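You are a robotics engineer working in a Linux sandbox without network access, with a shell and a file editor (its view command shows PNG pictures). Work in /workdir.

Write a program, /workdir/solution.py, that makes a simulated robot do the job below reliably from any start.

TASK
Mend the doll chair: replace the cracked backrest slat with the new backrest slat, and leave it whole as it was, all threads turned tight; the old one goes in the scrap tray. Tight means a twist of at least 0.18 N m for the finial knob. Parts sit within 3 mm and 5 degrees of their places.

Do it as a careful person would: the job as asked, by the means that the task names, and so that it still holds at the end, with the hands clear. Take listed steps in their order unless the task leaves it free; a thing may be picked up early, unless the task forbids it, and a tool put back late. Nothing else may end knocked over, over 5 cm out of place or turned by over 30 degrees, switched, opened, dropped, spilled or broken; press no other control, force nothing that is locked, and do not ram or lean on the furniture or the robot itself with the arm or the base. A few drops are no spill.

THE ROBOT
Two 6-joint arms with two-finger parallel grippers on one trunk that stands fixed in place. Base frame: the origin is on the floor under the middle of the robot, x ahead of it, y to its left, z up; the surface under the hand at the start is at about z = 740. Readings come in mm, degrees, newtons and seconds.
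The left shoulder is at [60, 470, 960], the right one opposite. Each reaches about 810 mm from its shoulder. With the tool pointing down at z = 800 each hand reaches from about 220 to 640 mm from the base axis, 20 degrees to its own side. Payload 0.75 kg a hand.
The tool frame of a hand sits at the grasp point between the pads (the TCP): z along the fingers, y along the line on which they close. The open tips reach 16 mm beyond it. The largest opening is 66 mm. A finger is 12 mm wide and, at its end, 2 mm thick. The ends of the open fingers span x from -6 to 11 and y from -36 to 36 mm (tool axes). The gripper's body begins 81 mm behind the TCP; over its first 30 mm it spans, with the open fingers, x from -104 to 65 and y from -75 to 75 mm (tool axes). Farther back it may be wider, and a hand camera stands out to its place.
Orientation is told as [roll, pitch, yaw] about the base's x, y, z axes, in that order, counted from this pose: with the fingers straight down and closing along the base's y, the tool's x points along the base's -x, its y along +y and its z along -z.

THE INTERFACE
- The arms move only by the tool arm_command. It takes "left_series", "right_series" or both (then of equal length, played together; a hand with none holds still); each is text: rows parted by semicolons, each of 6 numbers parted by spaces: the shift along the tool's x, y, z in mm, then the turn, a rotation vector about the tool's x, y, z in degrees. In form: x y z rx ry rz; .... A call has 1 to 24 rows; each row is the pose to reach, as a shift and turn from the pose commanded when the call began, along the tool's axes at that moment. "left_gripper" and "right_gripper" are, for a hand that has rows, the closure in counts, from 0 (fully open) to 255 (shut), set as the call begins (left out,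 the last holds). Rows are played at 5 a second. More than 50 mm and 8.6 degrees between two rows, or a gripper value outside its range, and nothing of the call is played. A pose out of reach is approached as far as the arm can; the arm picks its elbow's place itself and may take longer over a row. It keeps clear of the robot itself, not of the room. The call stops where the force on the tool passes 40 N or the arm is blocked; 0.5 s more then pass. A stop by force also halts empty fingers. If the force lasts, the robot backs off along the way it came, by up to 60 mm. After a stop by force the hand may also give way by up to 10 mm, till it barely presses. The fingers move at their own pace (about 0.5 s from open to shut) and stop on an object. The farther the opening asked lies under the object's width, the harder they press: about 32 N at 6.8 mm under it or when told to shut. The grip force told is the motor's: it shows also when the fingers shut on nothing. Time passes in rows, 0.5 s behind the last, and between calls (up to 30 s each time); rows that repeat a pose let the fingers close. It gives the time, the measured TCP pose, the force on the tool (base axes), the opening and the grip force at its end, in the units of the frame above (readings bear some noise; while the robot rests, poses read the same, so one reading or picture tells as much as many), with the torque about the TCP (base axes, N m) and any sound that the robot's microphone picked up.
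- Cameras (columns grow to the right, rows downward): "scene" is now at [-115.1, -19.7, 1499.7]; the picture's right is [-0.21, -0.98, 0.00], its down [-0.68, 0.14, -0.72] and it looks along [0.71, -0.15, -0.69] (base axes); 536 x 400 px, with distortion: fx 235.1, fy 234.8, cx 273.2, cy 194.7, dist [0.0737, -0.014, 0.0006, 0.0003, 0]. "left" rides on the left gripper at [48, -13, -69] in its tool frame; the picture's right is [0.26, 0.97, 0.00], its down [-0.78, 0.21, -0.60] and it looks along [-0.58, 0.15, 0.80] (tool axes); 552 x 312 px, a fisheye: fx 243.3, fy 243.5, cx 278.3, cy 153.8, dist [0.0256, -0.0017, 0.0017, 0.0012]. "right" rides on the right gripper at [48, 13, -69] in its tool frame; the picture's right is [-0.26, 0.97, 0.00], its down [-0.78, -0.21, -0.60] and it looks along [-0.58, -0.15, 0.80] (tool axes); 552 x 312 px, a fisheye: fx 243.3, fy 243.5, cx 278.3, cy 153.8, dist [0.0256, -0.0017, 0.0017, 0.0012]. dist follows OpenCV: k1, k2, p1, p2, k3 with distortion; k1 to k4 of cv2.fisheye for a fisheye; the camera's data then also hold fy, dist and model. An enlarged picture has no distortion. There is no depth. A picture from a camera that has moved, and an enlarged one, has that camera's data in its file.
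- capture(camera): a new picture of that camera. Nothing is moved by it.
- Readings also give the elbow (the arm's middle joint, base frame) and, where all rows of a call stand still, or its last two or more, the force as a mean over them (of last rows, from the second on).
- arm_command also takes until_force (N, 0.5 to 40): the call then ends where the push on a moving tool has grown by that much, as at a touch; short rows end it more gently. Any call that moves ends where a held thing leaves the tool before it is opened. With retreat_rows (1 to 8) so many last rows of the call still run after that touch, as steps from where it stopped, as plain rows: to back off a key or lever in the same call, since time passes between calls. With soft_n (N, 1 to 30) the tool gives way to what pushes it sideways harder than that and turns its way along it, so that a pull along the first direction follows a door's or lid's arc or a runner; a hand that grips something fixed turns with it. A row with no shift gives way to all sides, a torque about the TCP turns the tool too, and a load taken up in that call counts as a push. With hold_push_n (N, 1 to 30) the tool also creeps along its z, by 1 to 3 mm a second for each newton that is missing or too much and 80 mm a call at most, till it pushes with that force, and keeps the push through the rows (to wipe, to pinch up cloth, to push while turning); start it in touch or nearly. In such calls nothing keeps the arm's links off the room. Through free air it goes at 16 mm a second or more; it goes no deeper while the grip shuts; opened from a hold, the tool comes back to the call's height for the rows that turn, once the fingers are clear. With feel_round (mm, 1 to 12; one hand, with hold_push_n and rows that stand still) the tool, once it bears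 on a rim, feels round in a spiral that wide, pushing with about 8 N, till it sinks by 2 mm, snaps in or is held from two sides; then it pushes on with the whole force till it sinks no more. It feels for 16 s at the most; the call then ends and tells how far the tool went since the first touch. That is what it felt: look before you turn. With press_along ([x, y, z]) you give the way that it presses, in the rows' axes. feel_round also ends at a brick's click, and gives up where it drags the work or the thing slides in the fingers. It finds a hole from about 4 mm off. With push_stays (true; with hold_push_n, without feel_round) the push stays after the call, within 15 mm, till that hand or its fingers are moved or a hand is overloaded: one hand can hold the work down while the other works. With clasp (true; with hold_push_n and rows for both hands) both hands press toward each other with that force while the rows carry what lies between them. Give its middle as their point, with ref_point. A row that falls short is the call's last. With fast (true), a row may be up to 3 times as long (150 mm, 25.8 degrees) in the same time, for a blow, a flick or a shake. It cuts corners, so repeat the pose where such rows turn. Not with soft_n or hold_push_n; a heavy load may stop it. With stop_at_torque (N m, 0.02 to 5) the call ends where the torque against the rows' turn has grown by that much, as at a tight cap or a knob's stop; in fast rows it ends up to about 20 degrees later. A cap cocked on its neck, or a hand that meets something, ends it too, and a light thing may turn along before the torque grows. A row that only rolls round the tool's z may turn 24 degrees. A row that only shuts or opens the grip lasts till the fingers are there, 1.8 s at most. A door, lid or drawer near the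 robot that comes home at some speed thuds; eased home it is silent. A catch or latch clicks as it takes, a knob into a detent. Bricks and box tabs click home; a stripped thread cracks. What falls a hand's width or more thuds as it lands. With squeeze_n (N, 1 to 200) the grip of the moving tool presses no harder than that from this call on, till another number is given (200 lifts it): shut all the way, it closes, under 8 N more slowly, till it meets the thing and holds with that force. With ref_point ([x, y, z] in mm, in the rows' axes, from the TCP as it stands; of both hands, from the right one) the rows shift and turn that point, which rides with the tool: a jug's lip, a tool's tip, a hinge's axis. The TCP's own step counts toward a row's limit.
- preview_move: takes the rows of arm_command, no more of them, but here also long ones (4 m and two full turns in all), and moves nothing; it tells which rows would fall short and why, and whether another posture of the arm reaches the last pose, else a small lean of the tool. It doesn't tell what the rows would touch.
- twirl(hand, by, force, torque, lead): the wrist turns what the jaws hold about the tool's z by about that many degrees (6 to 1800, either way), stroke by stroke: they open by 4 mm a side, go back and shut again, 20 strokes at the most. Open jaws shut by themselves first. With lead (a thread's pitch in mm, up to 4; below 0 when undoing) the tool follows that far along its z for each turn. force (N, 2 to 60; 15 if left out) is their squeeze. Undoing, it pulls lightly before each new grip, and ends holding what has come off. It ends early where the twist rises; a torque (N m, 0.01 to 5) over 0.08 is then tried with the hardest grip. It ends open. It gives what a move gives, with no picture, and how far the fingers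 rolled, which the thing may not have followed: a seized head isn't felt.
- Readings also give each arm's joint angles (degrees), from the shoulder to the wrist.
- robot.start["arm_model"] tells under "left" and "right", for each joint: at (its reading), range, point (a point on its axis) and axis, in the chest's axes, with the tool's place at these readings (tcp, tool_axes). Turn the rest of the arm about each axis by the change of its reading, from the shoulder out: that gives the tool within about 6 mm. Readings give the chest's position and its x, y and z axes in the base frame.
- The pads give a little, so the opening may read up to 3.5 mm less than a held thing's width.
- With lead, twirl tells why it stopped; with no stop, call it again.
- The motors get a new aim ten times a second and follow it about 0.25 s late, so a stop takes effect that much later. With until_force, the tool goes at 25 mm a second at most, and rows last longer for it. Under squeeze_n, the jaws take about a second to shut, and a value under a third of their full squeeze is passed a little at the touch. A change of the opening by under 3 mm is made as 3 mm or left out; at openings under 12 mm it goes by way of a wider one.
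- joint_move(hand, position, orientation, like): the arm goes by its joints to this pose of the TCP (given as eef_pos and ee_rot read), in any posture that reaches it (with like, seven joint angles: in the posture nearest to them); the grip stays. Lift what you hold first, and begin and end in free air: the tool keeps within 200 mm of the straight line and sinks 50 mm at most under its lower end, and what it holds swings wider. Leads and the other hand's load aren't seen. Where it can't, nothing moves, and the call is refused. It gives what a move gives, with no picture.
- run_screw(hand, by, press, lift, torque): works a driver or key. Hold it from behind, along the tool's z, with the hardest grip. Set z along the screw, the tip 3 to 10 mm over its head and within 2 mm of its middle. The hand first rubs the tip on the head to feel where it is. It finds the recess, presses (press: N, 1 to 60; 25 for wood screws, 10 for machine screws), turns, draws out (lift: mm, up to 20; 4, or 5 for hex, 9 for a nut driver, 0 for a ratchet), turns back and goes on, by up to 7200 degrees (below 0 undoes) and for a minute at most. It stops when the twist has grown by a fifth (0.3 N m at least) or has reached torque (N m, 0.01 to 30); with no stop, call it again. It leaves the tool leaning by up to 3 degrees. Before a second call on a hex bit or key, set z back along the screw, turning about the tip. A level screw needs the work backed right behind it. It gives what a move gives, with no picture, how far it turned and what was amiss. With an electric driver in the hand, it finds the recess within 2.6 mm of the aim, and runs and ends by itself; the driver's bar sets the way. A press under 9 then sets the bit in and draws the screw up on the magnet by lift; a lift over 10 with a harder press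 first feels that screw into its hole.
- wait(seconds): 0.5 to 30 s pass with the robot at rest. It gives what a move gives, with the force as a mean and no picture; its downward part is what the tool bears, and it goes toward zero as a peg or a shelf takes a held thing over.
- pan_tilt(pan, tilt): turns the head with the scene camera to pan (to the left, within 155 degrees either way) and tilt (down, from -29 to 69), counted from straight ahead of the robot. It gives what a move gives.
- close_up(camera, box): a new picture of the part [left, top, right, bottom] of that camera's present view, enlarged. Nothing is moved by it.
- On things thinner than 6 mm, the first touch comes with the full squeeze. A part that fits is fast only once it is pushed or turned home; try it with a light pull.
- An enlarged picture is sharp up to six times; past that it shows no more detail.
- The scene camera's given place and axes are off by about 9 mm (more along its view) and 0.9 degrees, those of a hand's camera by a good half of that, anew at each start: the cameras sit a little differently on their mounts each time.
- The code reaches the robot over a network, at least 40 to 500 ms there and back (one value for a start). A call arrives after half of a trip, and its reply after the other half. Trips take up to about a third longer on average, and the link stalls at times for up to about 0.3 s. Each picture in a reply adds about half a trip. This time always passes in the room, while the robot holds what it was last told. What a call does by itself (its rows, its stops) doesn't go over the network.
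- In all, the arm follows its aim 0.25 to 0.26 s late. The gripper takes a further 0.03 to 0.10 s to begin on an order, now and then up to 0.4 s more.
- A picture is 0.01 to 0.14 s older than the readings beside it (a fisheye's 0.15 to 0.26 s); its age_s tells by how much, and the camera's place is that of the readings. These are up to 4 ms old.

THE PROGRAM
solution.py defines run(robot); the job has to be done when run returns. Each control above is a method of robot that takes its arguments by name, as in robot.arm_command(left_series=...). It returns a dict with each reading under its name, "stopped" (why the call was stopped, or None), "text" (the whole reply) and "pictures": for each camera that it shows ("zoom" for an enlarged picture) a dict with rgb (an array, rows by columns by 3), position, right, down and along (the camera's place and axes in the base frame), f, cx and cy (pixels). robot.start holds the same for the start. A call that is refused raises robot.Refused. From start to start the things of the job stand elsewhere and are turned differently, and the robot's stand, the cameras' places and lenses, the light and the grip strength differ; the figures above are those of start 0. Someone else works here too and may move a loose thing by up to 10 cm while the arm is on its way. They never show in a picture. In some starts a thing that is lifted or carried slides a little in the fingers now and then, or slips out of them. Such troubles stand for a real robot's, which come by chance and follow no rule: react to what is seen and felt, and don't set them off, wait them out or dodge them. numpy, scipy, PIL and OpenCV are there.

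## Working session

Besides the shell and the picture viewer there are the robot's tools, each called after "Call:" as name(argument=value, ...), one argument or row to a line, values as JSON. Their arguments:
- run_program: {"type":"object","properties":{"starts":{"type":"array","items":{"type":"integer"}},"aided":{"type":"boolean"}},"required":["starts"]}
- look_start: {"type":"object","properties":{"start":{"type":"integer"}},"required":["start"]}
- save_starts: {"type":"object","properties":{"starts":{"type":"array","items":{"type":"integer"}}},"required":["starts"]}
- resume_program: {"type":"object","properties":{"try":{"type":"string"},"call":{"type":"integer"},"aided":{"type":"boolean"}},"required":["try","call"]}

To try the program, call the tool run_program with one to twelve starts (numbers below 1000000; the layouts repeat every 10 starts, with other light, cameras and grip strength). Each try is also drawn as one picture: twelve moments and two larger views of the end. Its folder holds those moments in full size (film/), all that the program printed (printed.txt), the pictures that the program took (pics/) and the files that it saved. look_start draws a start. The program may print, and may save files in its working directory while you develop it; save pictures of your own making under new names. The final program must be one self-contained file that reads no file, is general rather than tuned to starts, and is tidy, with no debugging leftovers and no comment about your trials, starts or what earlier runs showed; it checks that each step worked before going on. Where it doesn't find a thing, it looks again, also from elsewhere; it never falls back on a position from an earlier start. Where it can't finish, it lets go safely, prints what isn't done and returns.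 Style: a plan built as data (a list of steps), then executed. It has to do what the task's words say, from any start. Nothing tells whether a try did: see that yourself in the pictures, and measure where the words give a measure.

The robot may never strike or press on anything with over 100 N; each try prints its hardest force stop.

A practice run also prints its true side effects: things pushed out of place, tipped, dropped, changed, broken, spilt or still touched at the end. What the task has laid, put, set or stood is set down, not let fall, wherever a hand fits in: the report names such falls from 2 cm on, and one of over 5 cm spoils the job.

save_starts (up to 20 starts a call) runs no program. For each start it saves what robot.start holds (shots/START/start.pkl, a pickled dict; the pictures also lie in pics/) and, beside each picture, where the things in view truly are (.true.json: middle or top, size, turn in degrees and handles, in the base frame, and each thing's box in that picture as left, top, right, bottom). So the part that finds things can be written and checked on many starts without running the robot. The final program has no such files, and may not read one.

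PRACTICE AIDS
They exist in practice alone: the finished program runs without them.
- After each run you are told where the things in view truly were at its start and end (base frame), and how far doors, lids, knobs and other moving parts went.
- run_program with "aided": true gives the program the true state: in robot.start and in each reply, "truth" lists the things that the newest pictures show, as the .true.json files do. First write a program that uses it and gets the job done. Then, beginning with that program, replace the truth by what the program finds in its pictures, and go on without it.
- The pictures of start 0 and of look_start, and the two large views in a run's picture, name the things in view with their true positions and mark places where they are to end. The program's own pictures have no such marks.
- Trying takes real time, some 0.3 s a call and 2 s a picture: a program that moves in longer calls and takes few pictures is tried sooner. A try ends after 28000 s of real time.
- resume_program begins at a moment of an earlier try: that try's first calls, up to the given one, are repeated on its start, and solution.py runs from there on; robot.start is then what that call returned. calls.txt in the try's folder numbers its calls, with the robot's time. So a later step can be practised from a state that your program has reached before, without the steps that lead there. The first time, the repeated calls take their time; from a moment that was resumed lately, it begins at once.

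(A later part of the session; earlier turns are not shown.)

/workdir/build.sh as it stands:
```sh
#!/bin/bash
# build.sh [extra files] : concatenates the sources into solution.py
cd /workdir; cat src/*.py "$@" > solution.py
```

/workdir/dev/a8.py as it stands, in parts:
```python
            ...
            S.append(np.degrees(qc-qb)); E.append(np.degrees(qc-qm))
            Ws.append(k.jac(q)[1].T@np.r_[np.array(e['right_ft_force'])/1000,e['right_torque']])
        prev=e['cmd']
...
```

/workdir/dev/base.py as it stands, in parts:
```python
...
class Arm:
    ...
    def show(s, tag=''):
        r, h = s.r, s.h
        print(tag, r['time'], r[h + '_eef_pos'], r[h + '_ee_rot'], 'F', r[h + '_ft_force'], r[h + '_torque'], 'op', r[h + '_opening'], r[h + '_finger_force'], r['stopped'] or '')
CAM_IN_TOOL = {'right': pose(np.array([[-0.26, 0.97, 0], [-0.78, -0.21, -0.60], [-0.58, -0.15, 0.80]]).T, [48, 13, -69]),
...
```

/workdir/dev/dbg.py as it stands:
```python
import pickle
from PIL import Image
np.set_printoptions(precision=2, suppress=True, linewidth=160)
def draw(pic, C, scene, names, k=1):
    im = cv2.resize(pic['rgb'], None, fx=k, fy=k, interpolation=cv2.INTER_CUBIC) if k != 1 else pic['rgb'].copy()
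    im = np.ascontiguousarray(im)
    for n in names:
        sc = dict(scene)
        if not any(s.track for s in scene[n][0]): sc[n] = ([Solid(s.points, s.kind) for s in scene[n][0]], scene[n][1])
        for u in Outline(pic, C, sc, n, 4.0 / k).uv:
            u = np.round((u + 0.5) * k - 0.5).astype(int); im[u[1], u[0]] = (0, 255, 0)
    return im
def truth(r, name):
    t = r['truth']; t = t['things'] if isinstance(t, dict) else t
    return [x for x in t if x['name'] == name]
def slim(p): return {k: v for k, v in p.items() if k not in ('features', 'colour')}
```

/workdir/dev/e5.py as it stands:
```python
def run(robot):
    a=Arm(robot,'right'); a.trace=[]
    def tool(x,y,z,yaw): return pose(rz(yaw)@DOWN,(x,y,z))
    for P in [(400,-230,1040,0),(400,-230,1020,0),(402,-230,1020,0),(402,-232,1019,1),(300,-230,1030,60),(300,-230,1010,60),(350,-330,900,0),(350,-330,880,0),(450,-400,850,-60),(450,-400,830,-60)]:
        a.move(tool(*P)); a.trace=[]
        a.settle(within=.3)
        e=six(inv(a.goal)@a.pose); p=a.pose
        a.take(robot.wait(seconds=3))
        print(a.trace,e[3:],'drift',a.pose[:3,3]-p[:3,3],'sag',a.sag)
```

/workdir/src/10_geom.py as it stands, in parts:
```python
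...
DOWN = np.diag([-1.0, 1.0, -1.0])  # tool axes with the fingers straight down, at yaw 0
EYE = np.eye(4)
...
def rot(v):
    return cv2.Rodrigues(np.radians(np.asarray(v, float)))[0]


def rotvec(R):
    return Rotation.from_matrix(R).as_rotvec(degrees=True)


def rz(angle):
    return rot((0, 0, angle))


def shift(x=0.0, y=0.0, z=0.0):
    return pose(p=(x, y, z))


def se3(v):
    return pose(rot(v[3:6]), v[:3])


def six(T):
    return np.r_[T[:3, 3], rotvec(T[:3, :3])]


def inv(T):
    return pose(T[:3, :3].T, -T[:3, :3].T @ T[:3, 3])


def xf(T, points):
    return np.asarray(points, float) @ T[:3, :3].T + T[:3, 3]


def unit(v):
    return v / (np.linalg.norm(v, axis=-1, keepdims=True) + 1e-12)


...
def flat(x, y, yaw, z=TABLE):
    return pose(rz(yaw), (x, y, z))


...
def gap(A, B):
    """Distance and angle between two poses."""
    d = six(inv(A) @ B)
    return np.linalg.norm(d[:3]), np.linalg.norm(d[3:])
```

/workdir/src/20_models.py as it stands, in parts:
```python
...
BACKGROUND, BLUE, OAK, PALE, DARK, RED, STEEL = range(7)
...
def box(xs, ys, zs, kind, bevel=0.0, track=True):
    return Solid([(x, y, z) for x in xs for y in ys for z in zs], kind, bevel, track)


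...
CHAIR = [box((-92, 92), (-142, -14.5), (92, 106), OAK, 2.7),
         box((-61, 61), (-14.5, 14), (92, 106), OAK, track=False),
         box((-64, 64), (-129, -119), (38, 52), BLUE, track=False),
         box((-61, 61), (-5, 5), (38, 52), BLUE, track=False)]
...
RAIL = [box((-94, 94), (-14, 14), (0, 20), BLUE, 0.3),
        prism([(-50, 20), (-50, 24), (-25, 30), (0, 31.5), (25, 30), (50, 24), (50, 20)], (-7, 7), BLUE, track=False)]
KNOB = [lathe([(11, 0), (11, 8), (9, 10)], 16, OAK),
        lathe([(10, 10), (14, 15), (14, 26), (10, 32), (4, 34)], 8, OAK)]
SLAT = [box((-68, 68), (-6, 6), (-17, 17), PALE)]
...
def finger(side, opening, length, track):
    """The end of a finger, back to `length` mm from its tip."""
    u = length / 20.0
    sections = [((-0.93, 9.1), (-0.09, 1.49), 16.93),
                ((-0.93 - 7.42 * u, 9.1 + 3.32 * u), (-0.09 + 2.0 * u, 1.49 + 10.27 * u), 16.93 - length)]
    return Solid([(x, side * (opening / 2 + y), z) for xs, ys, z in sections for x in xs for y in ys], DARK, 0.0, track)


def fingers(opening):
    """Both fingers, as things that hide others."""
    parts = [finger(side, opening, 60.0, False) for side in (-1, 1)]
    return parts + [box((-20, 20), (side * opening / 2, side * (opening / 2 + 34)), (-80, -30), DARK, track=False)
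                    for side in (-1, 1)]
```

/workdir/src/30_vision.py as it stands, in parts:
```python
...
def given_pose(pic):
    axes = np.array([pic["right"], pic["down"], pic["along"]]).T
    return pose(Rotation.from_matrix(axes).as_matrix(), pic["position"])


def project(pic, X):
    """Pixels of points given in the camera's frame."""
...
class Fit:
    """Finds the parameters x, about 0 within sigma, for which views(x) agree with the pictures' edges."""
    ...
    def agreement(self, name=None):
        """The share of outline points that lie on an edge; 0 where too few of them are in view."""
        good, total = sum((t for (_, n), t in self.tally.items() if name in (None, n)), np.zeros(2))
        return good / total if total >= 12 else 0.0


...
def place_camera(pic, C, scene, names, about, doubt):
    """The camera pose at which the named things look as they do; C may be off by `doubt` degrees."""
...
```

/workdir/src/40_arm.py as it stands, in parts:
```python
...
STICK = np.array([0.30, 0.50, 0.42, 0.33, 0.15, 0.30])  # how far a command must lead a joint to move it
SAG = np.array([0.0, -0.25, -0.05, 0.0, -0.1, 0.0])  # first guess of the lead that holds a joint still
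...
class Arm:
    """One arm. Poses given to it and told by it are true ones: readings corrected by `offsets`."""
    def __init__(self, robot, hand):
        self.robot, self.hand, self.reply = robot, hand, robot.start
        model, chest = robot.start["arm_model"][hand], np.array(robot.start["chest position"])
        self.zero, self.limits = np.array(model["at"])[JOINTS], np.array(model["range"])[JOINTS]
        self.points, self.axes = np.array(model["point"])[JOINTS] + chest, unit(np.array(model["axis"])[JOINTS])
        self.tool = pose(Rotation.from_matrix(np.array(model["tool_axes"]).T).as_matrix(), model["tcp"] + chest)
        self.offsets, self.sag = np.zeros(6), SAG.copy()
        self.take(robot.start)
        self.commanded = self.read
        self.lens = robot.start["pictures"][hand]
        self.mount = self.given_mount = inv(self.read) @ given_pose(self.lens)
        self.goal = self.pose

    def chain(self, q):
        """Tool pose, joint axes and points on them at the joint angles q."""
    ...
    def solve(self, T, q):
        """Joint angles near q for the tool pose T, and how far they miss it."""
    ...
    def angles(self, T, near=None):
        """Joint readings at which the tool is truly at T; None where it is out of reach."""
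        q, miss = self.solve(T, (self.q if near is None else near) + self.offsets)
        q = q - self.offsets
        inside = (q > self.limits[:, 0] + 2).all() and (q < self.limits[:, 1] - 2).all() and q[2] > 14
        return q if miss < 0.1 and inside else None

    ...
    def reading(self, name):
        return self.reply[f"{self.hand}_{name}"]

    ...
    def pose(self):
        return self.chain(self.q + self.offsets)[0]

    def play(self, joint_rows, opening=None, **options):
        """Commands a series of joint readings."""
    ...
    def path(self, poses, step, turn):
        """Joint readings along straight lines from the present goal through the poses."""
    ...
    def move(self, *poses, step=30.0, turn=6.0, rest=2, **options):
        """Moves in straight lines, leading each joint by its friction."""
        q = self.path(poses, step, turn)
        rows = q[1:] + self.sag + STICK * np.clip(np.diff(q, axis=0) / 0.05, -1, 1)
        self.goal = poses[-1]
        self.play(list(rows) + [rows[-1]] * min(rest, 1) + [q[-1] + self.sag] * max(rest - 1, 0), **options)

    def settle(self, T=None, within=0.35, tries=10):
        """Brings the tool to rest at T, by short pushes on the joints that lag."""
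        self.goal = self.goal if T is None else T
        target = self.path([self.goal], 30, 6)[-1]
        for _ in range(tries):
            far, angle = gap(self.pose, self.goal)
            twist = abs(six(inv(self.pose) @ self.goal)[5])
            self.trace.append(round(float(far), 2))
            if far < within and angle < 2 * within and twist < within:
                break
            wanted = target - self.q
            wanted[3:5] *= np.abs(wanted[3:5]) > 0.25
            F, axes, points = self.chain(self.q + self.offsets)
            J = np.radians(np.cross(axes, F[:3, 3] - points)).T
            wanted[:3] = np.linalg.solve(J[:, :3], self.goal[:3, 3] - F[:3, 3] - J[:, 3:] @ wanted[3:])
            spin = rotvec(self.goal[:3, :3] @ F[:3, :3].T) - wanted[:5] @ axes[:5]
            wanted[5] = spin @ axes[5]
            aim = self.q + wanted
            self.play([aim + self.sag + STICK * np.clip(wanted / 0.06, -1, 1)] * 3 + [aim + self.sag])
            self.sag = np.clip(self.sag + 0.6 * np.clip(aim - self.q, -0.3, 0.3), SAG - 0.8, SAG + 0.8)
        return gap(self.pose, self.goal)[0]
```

View /workdir/pics/a.png

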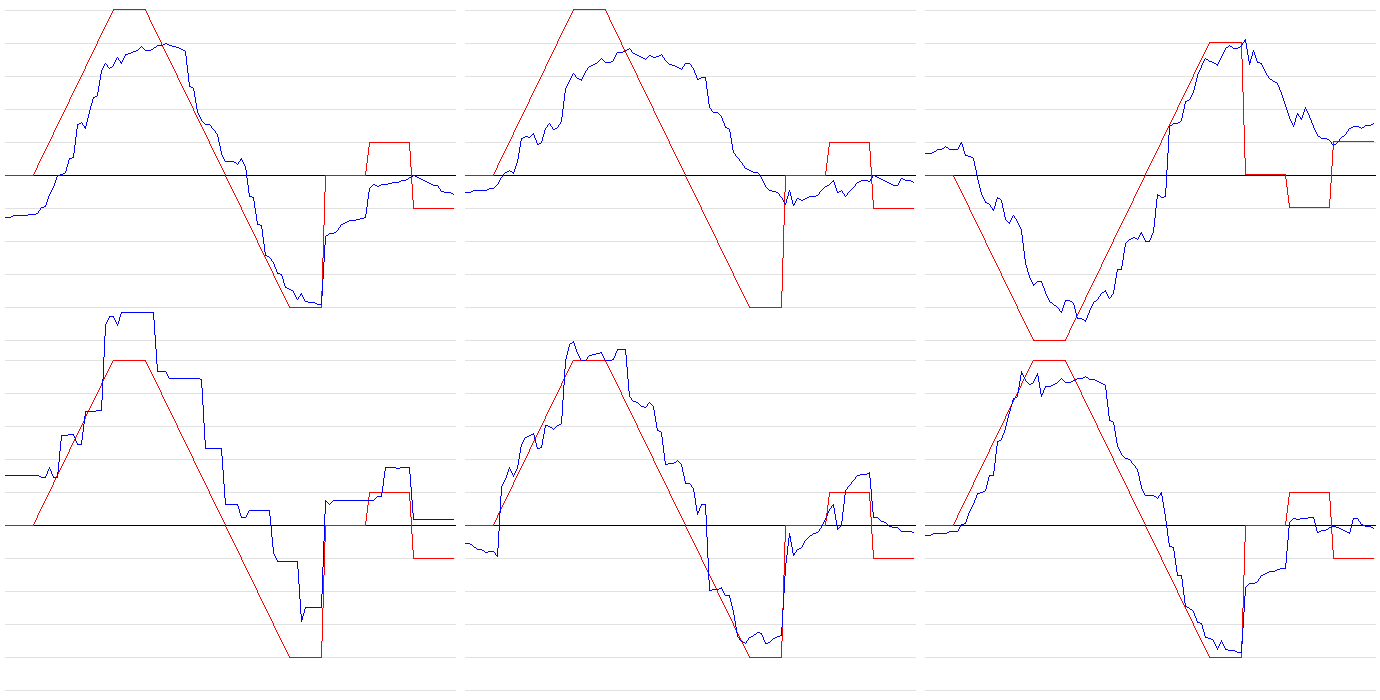

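```bash
cd /workdir; python3 - <<'EOF'
s=open('src/40_arm.py').read()
i=s.index('    def settle(')
s=s[:i]+'''    def settle(self, T=None, within=0.4, tries=10):
        """Brings the tool to rest at T. The wrist moves in jerks, so the smoothly creeping big joints do it."""
        self.goal = self.goal if T is None else T
        target = self.path([self.goal], 30, 6)[-1]
        command = self.solve(self.commanded, self.q)[0]
        for _ in range(tries):
            F, axes, points = self.chain(self.q + self.offsets)
            off, turn = self.goal[:3, 3] - F[:3, 3], rotvec(self.goal[:3, :3] @ F[:3, :3].T)
            self.trace.append(round(float(np.linalg.norm(off)), 2))
            lag = target - self.q
            if np.linalg.norm(off) < within and abs(turn @ axes[5]) < 0.7 * within and np.abs(lag[3:5]).max() < 0.6:
                break
            lag[3:5] *= np.abs(lag[3:5]) >= 0.6
            J = np.radians(np.cross(axes, F[:3, 3] - points)).T
            lag[:3] = np.linalg.solve(J[:, :3], off - J[:, 3:] @ lag[3:])
            lag[5] = (turn - lag[:5] @ axes[:5]) @ axes[5]
            wrist = command[3:5] + 0.7 * lag[3:5]
            self.sag[[0, 1, 2, 5]] += 0.4 * np.clip(lag[[0, 1, 2, 5]], -0.15, 0.15)
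            command = self.q + lag + self.sag + np.clip(1.5 * lag, -0.6 * STICK, 0.6 * STICK)
            command[3:5] = wrist
            self.play([command] * 3)
        return gap(self.pose, self.goal)[0]


'''
s=s.replace("self.offsets, self.sag = np.zeros(6), SAG.copy()","self.offsets, self.sag, self.trace = np.zeros(6), SAG.copy(), []")
open('src/40_arm.py','w').write(s)
EOF
./build.sh dev/dbg.py dev/e5.py
```

```text
(no output)
```

Call:
run_program(
  starts=[0,5],
  aided=true,
)

```text
start 0: the program ran to its end; ended at 193 s after 108 calls; force stops 0; side effects: none; picture: runs/010_start0/film.png
truly, at the start (base frame, mm): doll chair middle [397.0, -81.0, 864.0], turned -111.0 degrees; backrest slat middle [297.0, -301.0, 763.0], turned -79.0 degrees; backrest slat middle [457.0, -104.0, 937.0], turned -111.0 degrees; crest rail middle [457.0, -104.0, 977.0], turned -111.0 degrees; finial knob middle [483.0, -33.0, 998.0], turned -111.0 degrees; finial knob middle [430.0, -174.0, 998.0], turned -111.0 degrees; cracked backrest slat middle [457.0, -104.0, 891.0], turned -111.0 degrees; doll scrap top [522.0, -321.0, 744.0], turned -97.0 degrees
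truly, at the end (base frame, mm): doll chair middle [397.0, -81.0, 864.0], turned -111.0 degrees; backrest slat middle [297.0, -301.0, 763.0], turned -79.0 degrees; backrest slat middle [457.0, -104.0, 937.0], turned -111.0 degrees; crest rail middle [457.0, -104.0, 977.0], turned -111.0 degrees; finial knob middle [483.0, -33.0, 998.0], turned -111.0 degrees; finial knob middle [430.0, -174.0, 998.0], turned -111.0 degrees; cracked backrest slat middle [457.0, -104.0, 891.0], turned -111.0 degrees; doll scrap top [522.0, -321.0, 744.0], turned -97.0 degrees; scrap tray middle [522.0, -321.0, 755.0], turned -97.0 degrees; leaflet middle [793.0, -336.0, 873.0], turned -101.0 degrees
[2.01, 0.58, 0.67, 1.24, 0.91, 1.12, 0.62, 0.77, 0.79, 0.78] [-0.2  0.3  0. ] drift [0.1 0.1 0.4] sag [ 0.04 -0.32  0.02  0.   -0.1   0.12]
[1.92, 1.78, 1.04, 1.01, 0.78, 1.01, 0.57, 0.73, 0.75, 0.67] [-0.2  0.1  0.3] drift [-0.2  0.1  0.2] sag [ 0.31 -0.6   0.18  0.   -0.1   0.27]
[2.93, 2.98, 2.9, 2.83, 2.54, 2.58, 2.44, 1.25, 1.16, 1.12] [-0.2  0.1  0. ] drift [ 0.3  0.1 -0.1] sag [-0.07 -0.03 -0.02  0.   -0.1   0.05]
[1.76, 1.92, 2.1, 2.03, 1.97, 1.91, 1.54, 0.68, 0.41, 0.22] [-0.1  0.2  0. ] drift [ 0.1 -0.   0.4] sag [ 0.18 -0.4  -0.07  0.   -0.1   0.05]
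[1.37, 1.51, 1.47, 1.06, 0.71, 0.44, 0.35, 0.22] [ 0.1 -0.3  0. ] drift [-0.2 -0.3  0.1] sag [-0.05 -0.19  0.09  0.   -0.1  -0.1 ]
[1.95, 1.43, 0.54, 1.54, 1.1, 0.75, 0.59, 0.58, 0.64, 0.71] [-0.  -0.  -0.3] drift [ 0.1 -0.1 -0.1] sag [ 0.07 -0.14  0.03  0.   -0.1  -0.15]
[1.98, 0.54, 0.52, 0.54, 0.51, 0.46, 0.32, 0.3, 0.3, 0.22] [-0.5  0.1 -0.2] drift [-0.1  0.1  0.1] sag [ 0.21 -0.32  0.08  0.   -0.1   0.32]
[1.7, 1.64, 1.3, 0.24] [-0.2 -0.   0. ] drift [0.3 0.3 0.1] sag [ 0.15 -0.14 -0.07  0.   -0.1   0.2 ]
[3.9, 2.97, 2.69, 2.46, 1.36, 1.14, 1.18, 0.79, 2.08, 3.06] [ 0.3 -0.  -0.2] drift [1.  0.5 0.6] sag [-0.04 -0.58  0.07  0.   -0.1   0.38]
[3.52, 4.11, 3.37, 3.37, 0.95, 0.82, 0.82, 0.7, 0.62, 1.23] [ 0.3 -0.  -0.1] drift [ 0.5 -0.1  0.1] sag [-0.18 -0.1   0.11  0.   -0.1   0.41]

start 5: the program ran to its end; ended at 168 s after 109 calls; force stops 0; side effects: none; picture: runs/010_start5/film.png
truly, at the start (base frame, mm): doll chair middle [420.0, -95.0, 864.0], turned -89.0 degrees; backrest slat middle [308.0, -325.0, 763.0], turned -85.0 degrees; backrest slat middle [484.0, -94.0, 937.0], turned -89.0 degrees; crest rail middle [484.0, -94.0, 977.0], turned -89.0 degrees; finial knob middle [482.0, -19.0, 998.0], turned -89.0 degrees; finial knob middle [485.0, -169.0, 998.0], turned -89.0 degrees; cracked backrest slat middle [484.0, -94.0, 891.0], turned -89.0 degrees; doll scrap top [530.0, -344.0, 744.0], turned -107.0 degrees; scrap tray middle [530.0, -344.0, 755.0], turned -107.0 degrees
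truly, at the end (base frame, mm): doll chair middle [420.0, -95.0, 864.0], turned -89.0 degrees; backrest slat middle [308.0, -325.0, 763.0], turned -85.0 degrees; backrest slat middle [484.0, -94.0, 937.0], turned -89.0 degrees; crest rail middle [484.0, -94.0, 977.0], turned -89.0 degrees; finial knob middle [482.0, -19.0, 998.0], turned -89.0 degrees; finial knob middle [485.0, -169.0, 998.0], turned -89.0 degrees; cracked backrest slat middle [484.0, -94.0, 891.0], turned -89.0 degrees; doll scrap top [530.0, -344.0, 744.0], turned -107.0 degrees; scrap tray middle [530.0, -344.0, 755.0], turned -107.0 degrees; leaflet middle [821.0, -287.0, 873.0], turned -89.0 degrees
[1.14, 0.96, 0.81, 0.77, 0.85, 0.73, 1.04, 0.82, 0.42, 0.3] [-0.  -0.1 -0. ] drift [-0.3 -0.1 -0.3] sag [ 0.07 -0.1   0.08  0.   -0.1   0.07]
[1.23, 1.05, 2.49, 2.37, 2.3, 2.33, 2.22, 1.83, 1.6, 1.4] [ 0.2  0.3 -0. ] drift [ 0.3 -0.3  0.6] sag [-0.04 -0.58  0.28  0.   -0.1  -0.04]
[1.53, 1.26, 1.16, 0.9, 1.04, 1.04, 0.92, 0.92, 0.32, 0.66] [-0.   0.2  0. ] drift [0.4 0.1 0.4] sag [-0.08 -0.21  0.12  0.   -0.1  -0.08]
[3.29, 1.58, 1.24, 1.02, 0.68, 0.45, 0.3] [-0.   0.2 -0. ] drift [0.2 0.3 0.6] sag [-0.1  -0.41 -0.11  0.   -0.1  -0.1 ]
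[1.41, 1.22, 0.86, 0.76, 0.64, 0.64, 1.03, 0.81, 0.81, 0.67] [ 0.2 -0.2  0. ] drift [-0.1  0.1 -0.2] sag [ 0.03 -0.08 -0.01  0.   -0.1  -0.  ]
[2.02, 0.93, 0.71, 0.5, 0.24] [ 0.2  0.1 -0. ] drift [-0.2  0.1  0.1] sag [ 0.2  -0.1   0.07  0.   -0.1   0.17]
[1.87, 1.7, 0.82, 0.81, 0.3, 0.88, 0.79, 0.75, 0.66, 0.64] [-0.2  0.1 -0.1] drift [-0.3 -0.  -0.2] sag [ 0.19 -0.05  0.15  0.   -0.1   0.39]
[0.67, 0.49, 0.46, 0.46, 0.37, 0.36, 0.42, 1.04, 0.73, 0.68] [-0.2 -0.1 -0. ] drift [-0.3 -0.  -0. ] sag [ 0.19  0.1  -0.04  0.   -0.1   0.43]
[5.4, 4.27, 3.66, 3.66, 3.69, 2.0, 1.88, 2.82, 2.73, 2.29] [0.3 0.  0.1] drift [0.9 0.2 0.8] sag [-0.02 -0.5   0.03  0.   -0.1   0.47]
[2.95, 1.64, 1.88, 1.14, 1.02, 1.1, 0.62, 0.41, 0.37, 0.76] [ 0.2 -0.   0. ] drift [0.5 0.1 0.1] sag [ 0.06 -0.26  0.14  0.   -0.1   0.41]
```

```bash
cd /workdir; python3 - <<'EOF'
s=open('src/40_arm.py').read()
i=s.index('    def settle(')
s=s[:i]+'''    def settle(self, T=None, within=0.5, tries=6):
        """Brings the tool to rest at T. Friction makes a joint lag by the same amount each time that it arrives
        from the same side, so a short run-up is repeated and its command corrected."""
        self.goal = self.goal if T is None else T
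        target = self.path([self.goal], 30, 6)[-1]
        lower = self.solve(shift(z=-1) @ self.goal, target + self.offsets)[0] - self.offsets
        side = np.where(lower - target < -0.02, -1.0, 1.0)
        lead = self.sag + side * STICK * 0.8
        for k in range(tries):
            back = side * (2 * STICK + 0.4)
            self.play([target + lead - u * back for u in (1, 1, 0.5, 0, 0)])
            far, angle = gap(self.pose, self.goal)
            self.trace.append(round(float(far), 2))
            if far < within and angle < within:
                break
            lead += (target - self.q) * (1.0 if k == 0 else 0.6)
        self.lead = lead
        return far


'''
open('src/40_arm.py','w').write(s)
EOF
cat > dev/e7.py <<'EOF'
ABOUT=np.array([0,-40,150.])
CORNERS=np.array([[x,y,z] for x in(-95,95) for y,z in((14,275),(-142,0),(-142,120),(14,0))])
def whole(W): return dict(chair=(CHAIR,W),rail=(RAIL,W@shift(z=221)),k0=(KNOB,W@shift(75,0,241)),k1=(KNOB,W@shift(-75,0,241)),up=(SLAT,W@shift(z=197)),low=(SLAT,W@shift(z=151)))
def zoom(robot,cam,lens,C,pts,pad=6):
    uv=project(lens,xf(inv(C),pts)); h,w=lens['rgb'].shape[:2]
    lo=np.clip(uv.min(0)-pad,0,[w-20,h-20]); hi=np.clip(uv.max(0)+pad,lo+15,[w-1,h-1])
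    return robot.close_up(camera=cam,box=[int(v) for v in (*lo,*hi)])['pictures']['zoom']
def aim(a,target,yaw,pitch,roll,dist,ray=(0,-.15,1)):
    R=rz(yaw)@rot((0,-pitch,0))@DOWN@rot((roll,0,0))
    return pose(R,np.array(target)-R@xf(a.mount,unit(np.array(ray,float))*dist))
def tips(op): return np.array([[x,s*(op/2+3),z] for x,z in((10,18),(-3,18),(-6,2),(12,2)) for s in(-1,1)])
def solve_cal(a,views,W,fing=None):
    def f(x):
        Wc=shift(x[0],x[1],x[3])@W@pose(rz(x[2])); X=a.given_mount@se3(x[4:10]); r=[]
        for q,C,L in views:
            P=inv(Wc)@a.chain(q+x[10:])[0]@X
            r.append(L@six(shift(*-ABOUT)@P@inv(C)@shift(*ABOUT)))
        if fing is not None: r.append(fing[1]@(x[4:10]-fing[0]))
        return np.r_[np.concatenate(r),x/[100,100,30,1,6,6,6,.6,.6,.6,.01,.6,.8,4,4,4]]
    s=least_squares(f,np.zeros(16),loss='soft_l1'); x=s.x
    a.offsets=x[10:]; a.mount=a.given_mount@se3(x[4:10]); a.goal=a.pose
    print('cal',x[:4],x[4:10],x[10:],'res',np.linalg.norm(s.fun[:6*len(views)].reshape(-1,6),axis=1))
    return shift(x[0],x[1],x[3])@W@pose(rz(x[2])),x[4:10]
def calibrate(robot,a,W):
    views=[];pics=[]
    for yaw,pitch,roll,dist,op in [(0,10,0,330,66),(-30,25,12,320,66),(20,30,-15,300,50),(60,10,15,330,50),(100,20,-12,300,66),(125,10,10,300,40),(50,30,0,360,66)]:
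        for d in range(dist,420,15):
            T=aim(a,xf(W,ABOUT),yaw,pitch,roll,d)
            if T[2,3]>1050 and a.angles(T) is not None: break
        else: print('skip',yaw); continue
        a.move(T,step=40,turn=8,rest=3,opening=op); op=a.reading('opening')
        C=a.pose@a.mount
        p=zoom(robot,a.hand,a.lens,C,np.vstack([xf(W,CORNERS),xf(a.pose,tips(op))]),14)
        sc=whole(EYE); F=fingers(op)
        C,fit=place_camera(p,inv(W)@C,sc,['chair','rail'],ABOUT,8)
        sc['fingers']=(F,C@inv(a.mount))
        C,fit=place_camera(p,C,sc,['chair','rail'],ABOUT,0)
        cov=np.linalg.inv(fit.information)+np.diag(np.repeat([.3,.08],3)**2)
        print('view',yaw,round(fit.agreement(),2),end='; ')
        if fit.agreement()>.7: views.append((a.q.copy(),C,np.linalg.cholesky(np.linalg.inv(cov)).T))
        pics.append((p,op))
    W,x=solve_cal(a,views,W)
    ends=[[finger(s,op,20,True) for s in(-1,1)] for p,op in pics]
    hide=[[box((-40,40),(-60,60),(-30,-1),DARK,track=False)] for p,op in pics]
    fit=Fit(lambda v:[(p,a.given_mount@se3(x+v),dict(f=(e,EYE),h=(h,EYE)),['f']) for (p,op),e,h in zip(pics,ends,hide)],[2,2,2,.4,.4,.4],(14,10,6,4,3),spacing=3)
    print('fingers',fit.agreement(),fit.x)
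    cov=np.linalg.inv(fit.information); 
    k=np.zeros((6,6)); about=xf(inv(a.given_mount),[4,0,12])
    W,x=solve_cal(a,views,W,(x+fit.x,np.linalg.cholesky(np.linalg.inv(4*cov+np.diag(np.repeat([.15,.05],3)**2))).T))
    return W,views
def show(a,tag=''):
    r=a.reply;print(tag,r['time'],'p',a.pose[:3,3],'err',six(inv(a.goal)@a.pose),'F',a.reading('ft_force'),a.reading('torque'),'op',a.reading('opening'),a.reading('finger_force'),r['stopped'] or '')
def tr(r,*names):
    for n in names:
        for t in truth(r,n): print('   truth',n,t['centre'],t['yaw'],t['tilt'])
def ungl(robot):
    l=Arm(robot,'left'); l.move(pose(DOWN,(300,330,1130)),step=45,turn=8); return l
EOF
cat > dev/e8.py <<'EOF'
def run(robot):
    a=Arm(robot,'right'); l=ungl(robot)
    t=truth(robot.start,'crest rail')[0]
    W,views=calibrate(robot,a,flat(*t['centre'][:2],t['yaw']))
    G=W@pose(rot((0,10,0))@rz(180)@DOWN,(0,0,239))
    a.move(G@shift(z=-45),opening=50)
    a.settle(within=.01,tries=5); print(a.trace); a.trace=[]
    a.move(G@shift(z=-20))
    a.settle(within=.01,tries=5); print(a.trace)
    a.move(G,step=8); show(a,'at')
    sl=robot.start['pictures']['scene']
    zoom(robot,'scene',sl,given_pose(sl),xf(W,CORNERS),15)
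    a.move(G,opening=0,rest=6); show(a,'shut')
    for dz in(5,10,15,20,25):
        a.move(shift(z=dz)@G,step=3); show(a,dz)
    r=robot.capture(camera='scene'); tr(r,'doll chair','crest rail')
    zoom(robot,'scene',sl,given_pose(sl),xf(W,CORNERS),15)
    c=xf(W,(0,-64,0)); turn=shift(*c)@pose(rz(-20))@shift(*-c)
    a.move(turn@shift(z=25)@G,turn=3); show(a,'turned')
    r=robot.capture(camera='scene'); tr(r,'doll chair','crest rail')
    a.move(turn@G,step=4); show(a,'down')
    a.move(a.goal,opening=50,rest=5)
    a.move(a.goal@shift(z=-40))
    r=robot.capture(camera='scene'); tr(r,'doll chair','crest rail')
EOF
./build.sh dev/dbg.py dev/e7.py dev/e8.py
```

```text
(no output)
```

Call:
run_program(
  starts=[6],
  aided=true,
)

```text
start 6: the program crashed; ended at 21 s after 13 calls; force stops 0; side effects: none; picture: runs/011_start6/film.png
truly, at the start (base frame, mm): doll chair middle [360.0, -76.0, 864.0], turned -98.0 degrees; backrest slat middle [297.0, -308.0, 763.0], turned -70.0 degrees; backrest slat middle [423.0, -85.0, 937.0], turned -98.0 degrees; crest rail middle [423.0, -85.0, 977.0], turned -98.0 degrees; finial knob middle [434.0, -11.0, 998.0], turned -98.0 degrees; finial knob middle [413.0, -159.0, 998.0], turned -98.0 degrees; cracked backrest slat middle [423.0, -85.0, 891.0], turned -98.0 degrees; doll scrap top [481.0, -325.0, 744.0], turned -71.0 degrees; long spacer middle [346.0, 444.0, 750.0], turned 1.0 degrees; scrap tray middle [481.0, -325.0, 755.0], turned -71.0 degrees; long spacer middle [348.0, 373.0, 750.0], turned -180.0 degrees; short spacer middle [322.0, 302.0, 750.0], turned 0.0 degrees; long spacer middle [482.0, 443.0, 750.0], turned 179.0 degrees
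truly, at the end (base frame, mm): doll chair middle [360.0, -76.0, 864.0], turned -98.0 degrees; backrest slat middle [297.0, -308.0, 763.0], turned -70.0 degrees; backrest slat middle [423.0, -85.0, 937.0], turned -98.0 degrees; crest rail middle [423.0, -85.0, 977.0], turned -98.0 degrees; finial knob middle [434.0, -11.0, 998.0], turned -98.0 degrees; finial knob middle [413.0, -159.0, 998.0], turned -98.0 degrees; cracked backrest slat middle [423.0, -85.0, 891.0], turned -98.0 degrees; doll scrap top [481.0, -325.0, 744.0], turned -71.0 degrees; short spacer middle [322.0, 302.0, 750.0], turned 0.0 degrees; long spacer middle [348.0, 373.0, 750.0], turned -180.0 degrees; short spacer middle [414.0, 301.0, 750.0], turned 2.0 degrees; long spacer middle [346.0, 444.0, 750.0], turned 1.0 degrees; scrap tray middle [481.0, -325.0, 755.0], turned -71.0 degrees; long spacer middle [484.0, 372.0, 750.0], turned -1.0 degrees; short spacer middle [506.0, 302.0, 750.0], turned -1.0 degrees; long spacer middle [482.0, 443.0, 750.0], turned 179.0 degrees
view 0 0.88; skip -30
view 20 0.93; view 60 0.95; view 100 0.83; view 125 0.82; Traceback (most recent call last):
  File "<frozen runpy>", line 203, in _run_module_as_main
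  File "<frozen runpy>", line 88, in _run_code
  File "solution.py", line 603, in run
    W,views=calibrate(robot,a,flat(*t['centre'][:2],t['yaw']))
            ~~~~~~~~~^^^^^^^^^^^^^^^^^^^^^^^^^^^^^^^^^^^^^^^^^
  File "solution.py", line 573, in calibrate
    a.move(T,step=40,turn=8,rest=3,opening=op); op=a.reading('opening')
    ~~~~~~^^^^^^^^^^^^^^^^^^^^^^^^^^^^^^^^^^^^
  File "solution.py", line 505, in move
    self.play(list(rows) + [rows[-1]] * min(rest, 1) + [q[-1] + self.sag] * max(rest - 1, 0), **options)
    ~~~~~~~~~^^^^^^^^^^^^^^^^^^^^^^^^^^^^^^^^^^^^^^^^^^^^^^^^^^^^^^^^^^^^^^^^^^^^^^^^^^^^^^^^^^^^^^^^^^^
  File "solution.py", line 477, in play
    raise Trouble(f"the {self.hand} arm was stopped: {self.reply['stopped']}")
<run_path>.Trouble: the right arm was stopped: None
```

```bash
cd /workdir && ls -la . src dev runs && cat src/10_geom.py src/20_models.py
```

```text
.:
total 72
drwxr-xr-x  8 agent agent  4096 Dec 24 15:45 .
drwxr-xr-x 22 root  root   4096 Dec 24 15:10 ..
-rwxr-xr-x  1 agent agent   126 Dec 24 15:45 build.sh
drwxr-xr-x  2 agent agent  4096 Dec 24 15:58 dev
drwxr-xr-x  2 agent agent  4096 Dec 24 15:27 pics
drwxr-xr-x 21 agent agent  4096 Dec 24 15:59 runs
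-rw-r--r--  1 agent agent   479 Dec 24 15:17 sheet.py
drwxr-xr-x 22 agent agent  4096 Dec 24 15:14 shots
-rw-r--r--  1 agent agent 28987 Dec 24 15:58 solution.py
drwxr-xr-x  2 agent agent  4096 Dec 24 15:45 src
drwxr-xr-x  3 agent agent  4096 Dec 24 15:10 start0

dev:
total 564
drwxr-xr-x 2 agent agent   4096 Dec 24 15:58 .
drwxr-xr-x 8 agent agent   4096 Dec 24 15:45 ..
-rw-r--r-- 1 agent agent   1562 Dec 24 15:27 Cs.pkl
-rw-r--r-- 1 agent agent   1562 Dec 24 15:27 Cs2.pkl
-rw-r--r-- 1 agent agent    596 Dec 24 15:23 a1.py
-rw-r--r-- 1 agent agent    654 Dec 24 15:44 a10.py
-rw-r--r-- 1 agent agent    569 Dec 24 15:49 a11.py
-rw-r--r-- 1 agent agent    712 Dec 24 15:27 a2.py
-rw-r--r-- 1 agent agent    712 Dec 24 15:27 a3.py
-rw-r--r-- 1 agent agent    968 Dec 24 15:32 a4.py
-rw-r--r-- 1 agent agent   1733 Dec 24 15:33 a5.py
-rw-r--r-- 1 agent agent   2533 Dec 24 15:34 a6.py
-rw-r--r-- 1 agent agent   2155 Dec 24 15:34 a7.py
-rw-r--r-- 1 agent agent   1176 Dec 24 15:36 a8.py
-rw-r--r-- 1 agent agent   1102 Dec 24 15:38 a9.py
-rw-r--r-- 1 agent agent   2898 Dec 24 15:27 ba.py
-rw-r--r-- 1 agent agent   5898 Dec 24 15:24 base.py
-rw-r--r-- 1 agent agent   1326 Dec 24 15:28 cad.py
-rw-r--r-- 1 agent agent   1094 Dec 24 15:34 cal.pkl
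-rw-r--r-- 1 agent agent 440443 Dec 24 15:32 calib.pkl
-rw-r--r-- 1 agent agent    821 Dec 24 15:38 dbg.py
-rw-r--r-- 1 agent agent    620 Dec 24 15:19 e1.py
-rw-r--r-- 1 agent agent   1720 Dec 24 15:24 e2.py
-rw-r--r-- 1 agent agent   1551 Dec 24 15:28 e3.py
-rw-r--r-- 1 agent agent    600 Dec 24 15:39 e4.py
-rw-r--r-- 1 agent agent    527 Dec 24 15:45 e5.py
-rw-r--r-- 1 agent agent    511 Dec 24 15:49 e6.py
-rw-r--r-- 1 agent agent   3710 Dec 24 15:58 e7.py
-rw-r--r-- 1 agent agent   1142 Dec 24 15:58 e8.py
-rw-r--r-- 1 agent agent    124 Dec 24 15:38 load.py
-rw-r--r-- 1 agent agent  10804 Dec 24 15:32 vis.py

runs:
total 84
drwxr-xr-x 21 agent agent 4096 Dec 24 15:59 .
drwxr-xr-x  8 agent agent 4096 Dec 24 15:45 ..
drwxr-xr-x  4 agent agent 4096 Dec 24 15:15 002_start0
drwxr-xr-x  4 agent agent 4096 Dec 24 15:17 003_start0
drwxr-xr-x  4 agent agent 4096 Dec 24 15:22 004_start0
drwxr-xr-x  4 agent agent 4096 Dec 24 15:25 005_start0
drwxr-xr-x  4 agent agent 4096 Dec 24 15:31 006_start0
drwxr-xr-x  4 agent agent 4096 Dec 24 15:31 006_start1
drwxr-xr-x  4 agent agent 4096 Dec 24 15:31 006_start2
drwxr-xr-x  4 agent agent 4096 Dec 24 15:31 006_start3
drwxr-xr-x  4 agent agent 4096 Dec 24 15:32 006_start4
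drwxr-xr-x  4 agent agent 4096 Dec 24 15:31 006_start5
drwxr-xr-x  4 agent agent 4096 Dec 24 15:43 007_start0
drwxr-xr-x  4 agent agent 4096 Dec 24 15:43 007_start3
drwxr-xr-x  4 agent agent 4096 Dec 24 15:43 007_start5
drwxr-xr-x  4 agent agent 4096 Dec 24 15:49 008_start0
drwxr-xr-x  4 agent agent 4096 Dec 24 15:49 008_start5
drwxr-xr-x  4 agent agent 4096 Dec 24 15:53 009_start0
drwxr-xr-x  4 agent agent 4096 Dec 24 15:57 010_start0
drwxr-xr-x  4 agent agent 4096 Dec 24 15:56 010_start5
drwxr-xr-x  4 agent agent 4096 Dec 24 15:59 011_start6

src:
total 36
drwxr-xr-x 2 agent agent  4096 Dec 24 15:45 .
drwxr-xr-x 8 agent agent  4096 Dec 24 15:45 ..
-rw-r--r-- 1 agent agent  1674 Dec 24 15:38 10_geom.py
-rw-r--r-- 1 agent agent  3586 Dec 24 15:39 20_models.py
-rw-r--r-- 1 agent agent 11578 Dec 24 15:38 30_vision.py
-rw-r--r-- 1 agent agent  6476 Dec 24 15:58 40_arm.py
import cv2
import numpy as np
from scipy.optimize import least_squares
from scipy.spatial import ConvexHull
from scipy.spatial.transform import Rotation

TABLE = 740.0
DOWN = np.diag([-1.0, 1.0, -1.0])  # tool axes with the fingers straight down, at yaw 0
EYE = np.eye(4)


# ---------------------------------------------------------------- poses (mm, degrees)

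def pose(R=None, p=(0, 0, 0)):
    T = np.eye(4)
    if R is not None:
        T[:3, :3] = R
    T[:3, 3] = p
    return T


def rot(v):
    return cv2.Rodrigues(np.radians(np.asarray(v, float)))[0]


def rotvec(R):
    return Rotation.from_matrix(R).as_rotvec(degrees=True)


def rz(angle):
    return rot((0, 0, angle))


def shift(x=0.0, y=0.0, z=0.0):
    return pose(p=(x, y, z))


def se3(v):
    return pose(rot(v[3:6]), v[:3])


def six(T):
    return np.r_[T[:3, 3], rotvec(T[:3, :3])]


def inv(T):
    return pose(T[:3, :3].T, -T[:3, :3].T @ T[:3, 3])


def xf(T, points):
    return np.asarray(points, float) @ T[:3, :3].T + T[:3, 3]


def unit(v):
    return v / (np.linalg.norm(v, axis=-1, keepdims=True) + 1e-12)


def wrap(angle):
    return (angle + 180.0) % 360.0 - 180.0


def yaw_of(T):
    return float(np.degrees(np.arctan2(T[1, 0], T[0, 0])))


def tilt_of(T):
    return float(np.degrees(np.arccos(np.clip(T[2, 2], -1, 1))))


def flat(x, y, yaw, z=TABLE):
    return pose(rz(yaw), (x, y, z))


def between(A, B, u):
    turn = rotvec(B[:3, :3] @ A[:3, :3].T)
    return pose(rot(turn * u) @ A[:3, :3], A[:3, 3] + u * (B[:3, 3] - A[:3, 3]))


def gap(A, B):
    """Distance and angle between two poses."""
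    d = six(inv(A) @ B)
    return np.linalg.norm(d[:3]), np.linalg.norm(d[3:])


# ---------------------------------------------------------------- shapes of the things

BACKGROUND, BLUE, OAK, PALE, DARK, RED, STEEL = range(7)


class Solid:
    """A convex piece: its face planes, and its edges with the normals of the faces that meet there."""

    def __init__(self, points, kind, bevel=0.0, track=True):
        self.points = np.asarray(points, float)
        self.kind, self.bevel, self.track = kind, bevel, track
        hull = ConvexHull(self.points)
        eq = hull.equations
        self.planes = eq[np.unique(np.round(eq, 4) + 0.0, axis=0, return_index=True)[1]]
        edges = []
        for i, triangle in enumerate(hull.simplices):
            for k, j in enumerate(hull.neighbors[i]):
                if j > i and eq[i, :3] @ eq[j, :3] < 0.9999:
                    a, b = np.delete(triangle, k)
                    edges.append([self.points[a], self.points[b], eq[i, :3], eq[j, :3]])
        self.edges = np.array(edges)


def box(xs, ys, zs, kind, bevel=0.0, track=True):
    return Solid([(x, y, z) for x in xs for y in ys for z in zs], kind, bevel, track)


def prism(xz, ys, kind, bevel=0.0, track=True):
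    return Solid([(x, y, z) for x, z in xz for y in ys], kind, bevel, track)


def lathe(profile, sides, kind, x=0.0, track=True):
    angles = (np.arange(sides) + 0.5) * 2 * np.pi / sides
    return Solid([(x + r * np.cos(a), r * np.sin(a), z) for r, z in profile for a in angles], kind, 0.0, track)


# Chair frame: on the table under the middle of the backrest, x along it, the seat toward -y.
CHAIR = [box((-92, 92), (-142, -14.5), (92, 106), OAK, 2.7),
         box((-61, 61), (-14.5, 14), (92, 106), OAK, track=False),
         box((-64, 64), (-129, -119), (38, 52), BLUE, track=False),
         box((-61, 61), (-5, 5), (38, 52), BLUE, track=False)]
for side in (-1, 1):
    CHAIR += [box((side * 61, side * 89), (-14, 14), (0, 221), BLUE, 0.3),
              box((side * 64, side * 86), (-135, -113), (0, 92), BLUE, 0.3),
              box((side * 70, side * 80), (-113, -14), (38, 52), BLUE, track=False)]
RAIL = [box((-94, 94), (-14, 14), (0, 20), BLUE, 0.3),
        prism([(-50, 20), (-50, 24), (-25, 30), (0, 31.5), (25, 30), (50, 24), (50, 20)], (-7, 7), BLUE, track=False)]
KNOB = [lathe([(11, 0), (11, 8), (9, 10)], 16, OAK),
        lathe([(10, 10), (14, 15), (14, 26), (10, 32), (4, 34)], 8, OAK)]
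SLAT = [box((-68, 68), (-6, 6), (-17, 17), PALE)]
for side in (-1, 1):
    SLAT += [prism([(side * x, s * z) for x, z in ((30, 17), (52, 23), (68, 23)) for s in (-1, 1)], (-6, 6), PALE)]

# Tool frame: the parts of a hand that hide things.
HAND = [box((-28, 28), (-76, 76), (-113, -80), DARK, track=False),
        box((-106, -25), (-26, 26), (-145, -80), DARK, track=False),
        box((-28, 28), (-32, 32), (-235, -110), DARK, track=False),
        box((25, 68), (-28, 28), (-95, -71), DARK, track=False)]


def finger(side, opening, length, track):
    """The end of a finger, back to `length` mm from its tip."""
    u = length / 20.0
    sections = [((-0.93, 9.1), (-0.09, 1.49), 16.93),
                ((-0.93 - 7.42 * u, 9.1 + 3.32 * u), (-0.09 + 2.0 * u, 1.49 + 10.27 * u), 16.93 - length)]
    return Solid([(x, side * (opening / 2 + y), z) for xs, ys, z in sections for x in xs for y in ys], DARK, 0.0, track)


def fingers(opening):
    """Both fingers, as things that hide others."""
    parts = [finger(side, opening, 60.0, False) for side in (-1, 1)]
    return parts + [box((-20, 20), (side * opening / 2, side * (opening / 2 + 34)), (-80, -30), DARK, track=False)
                    for side in (-1, 1)]
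```

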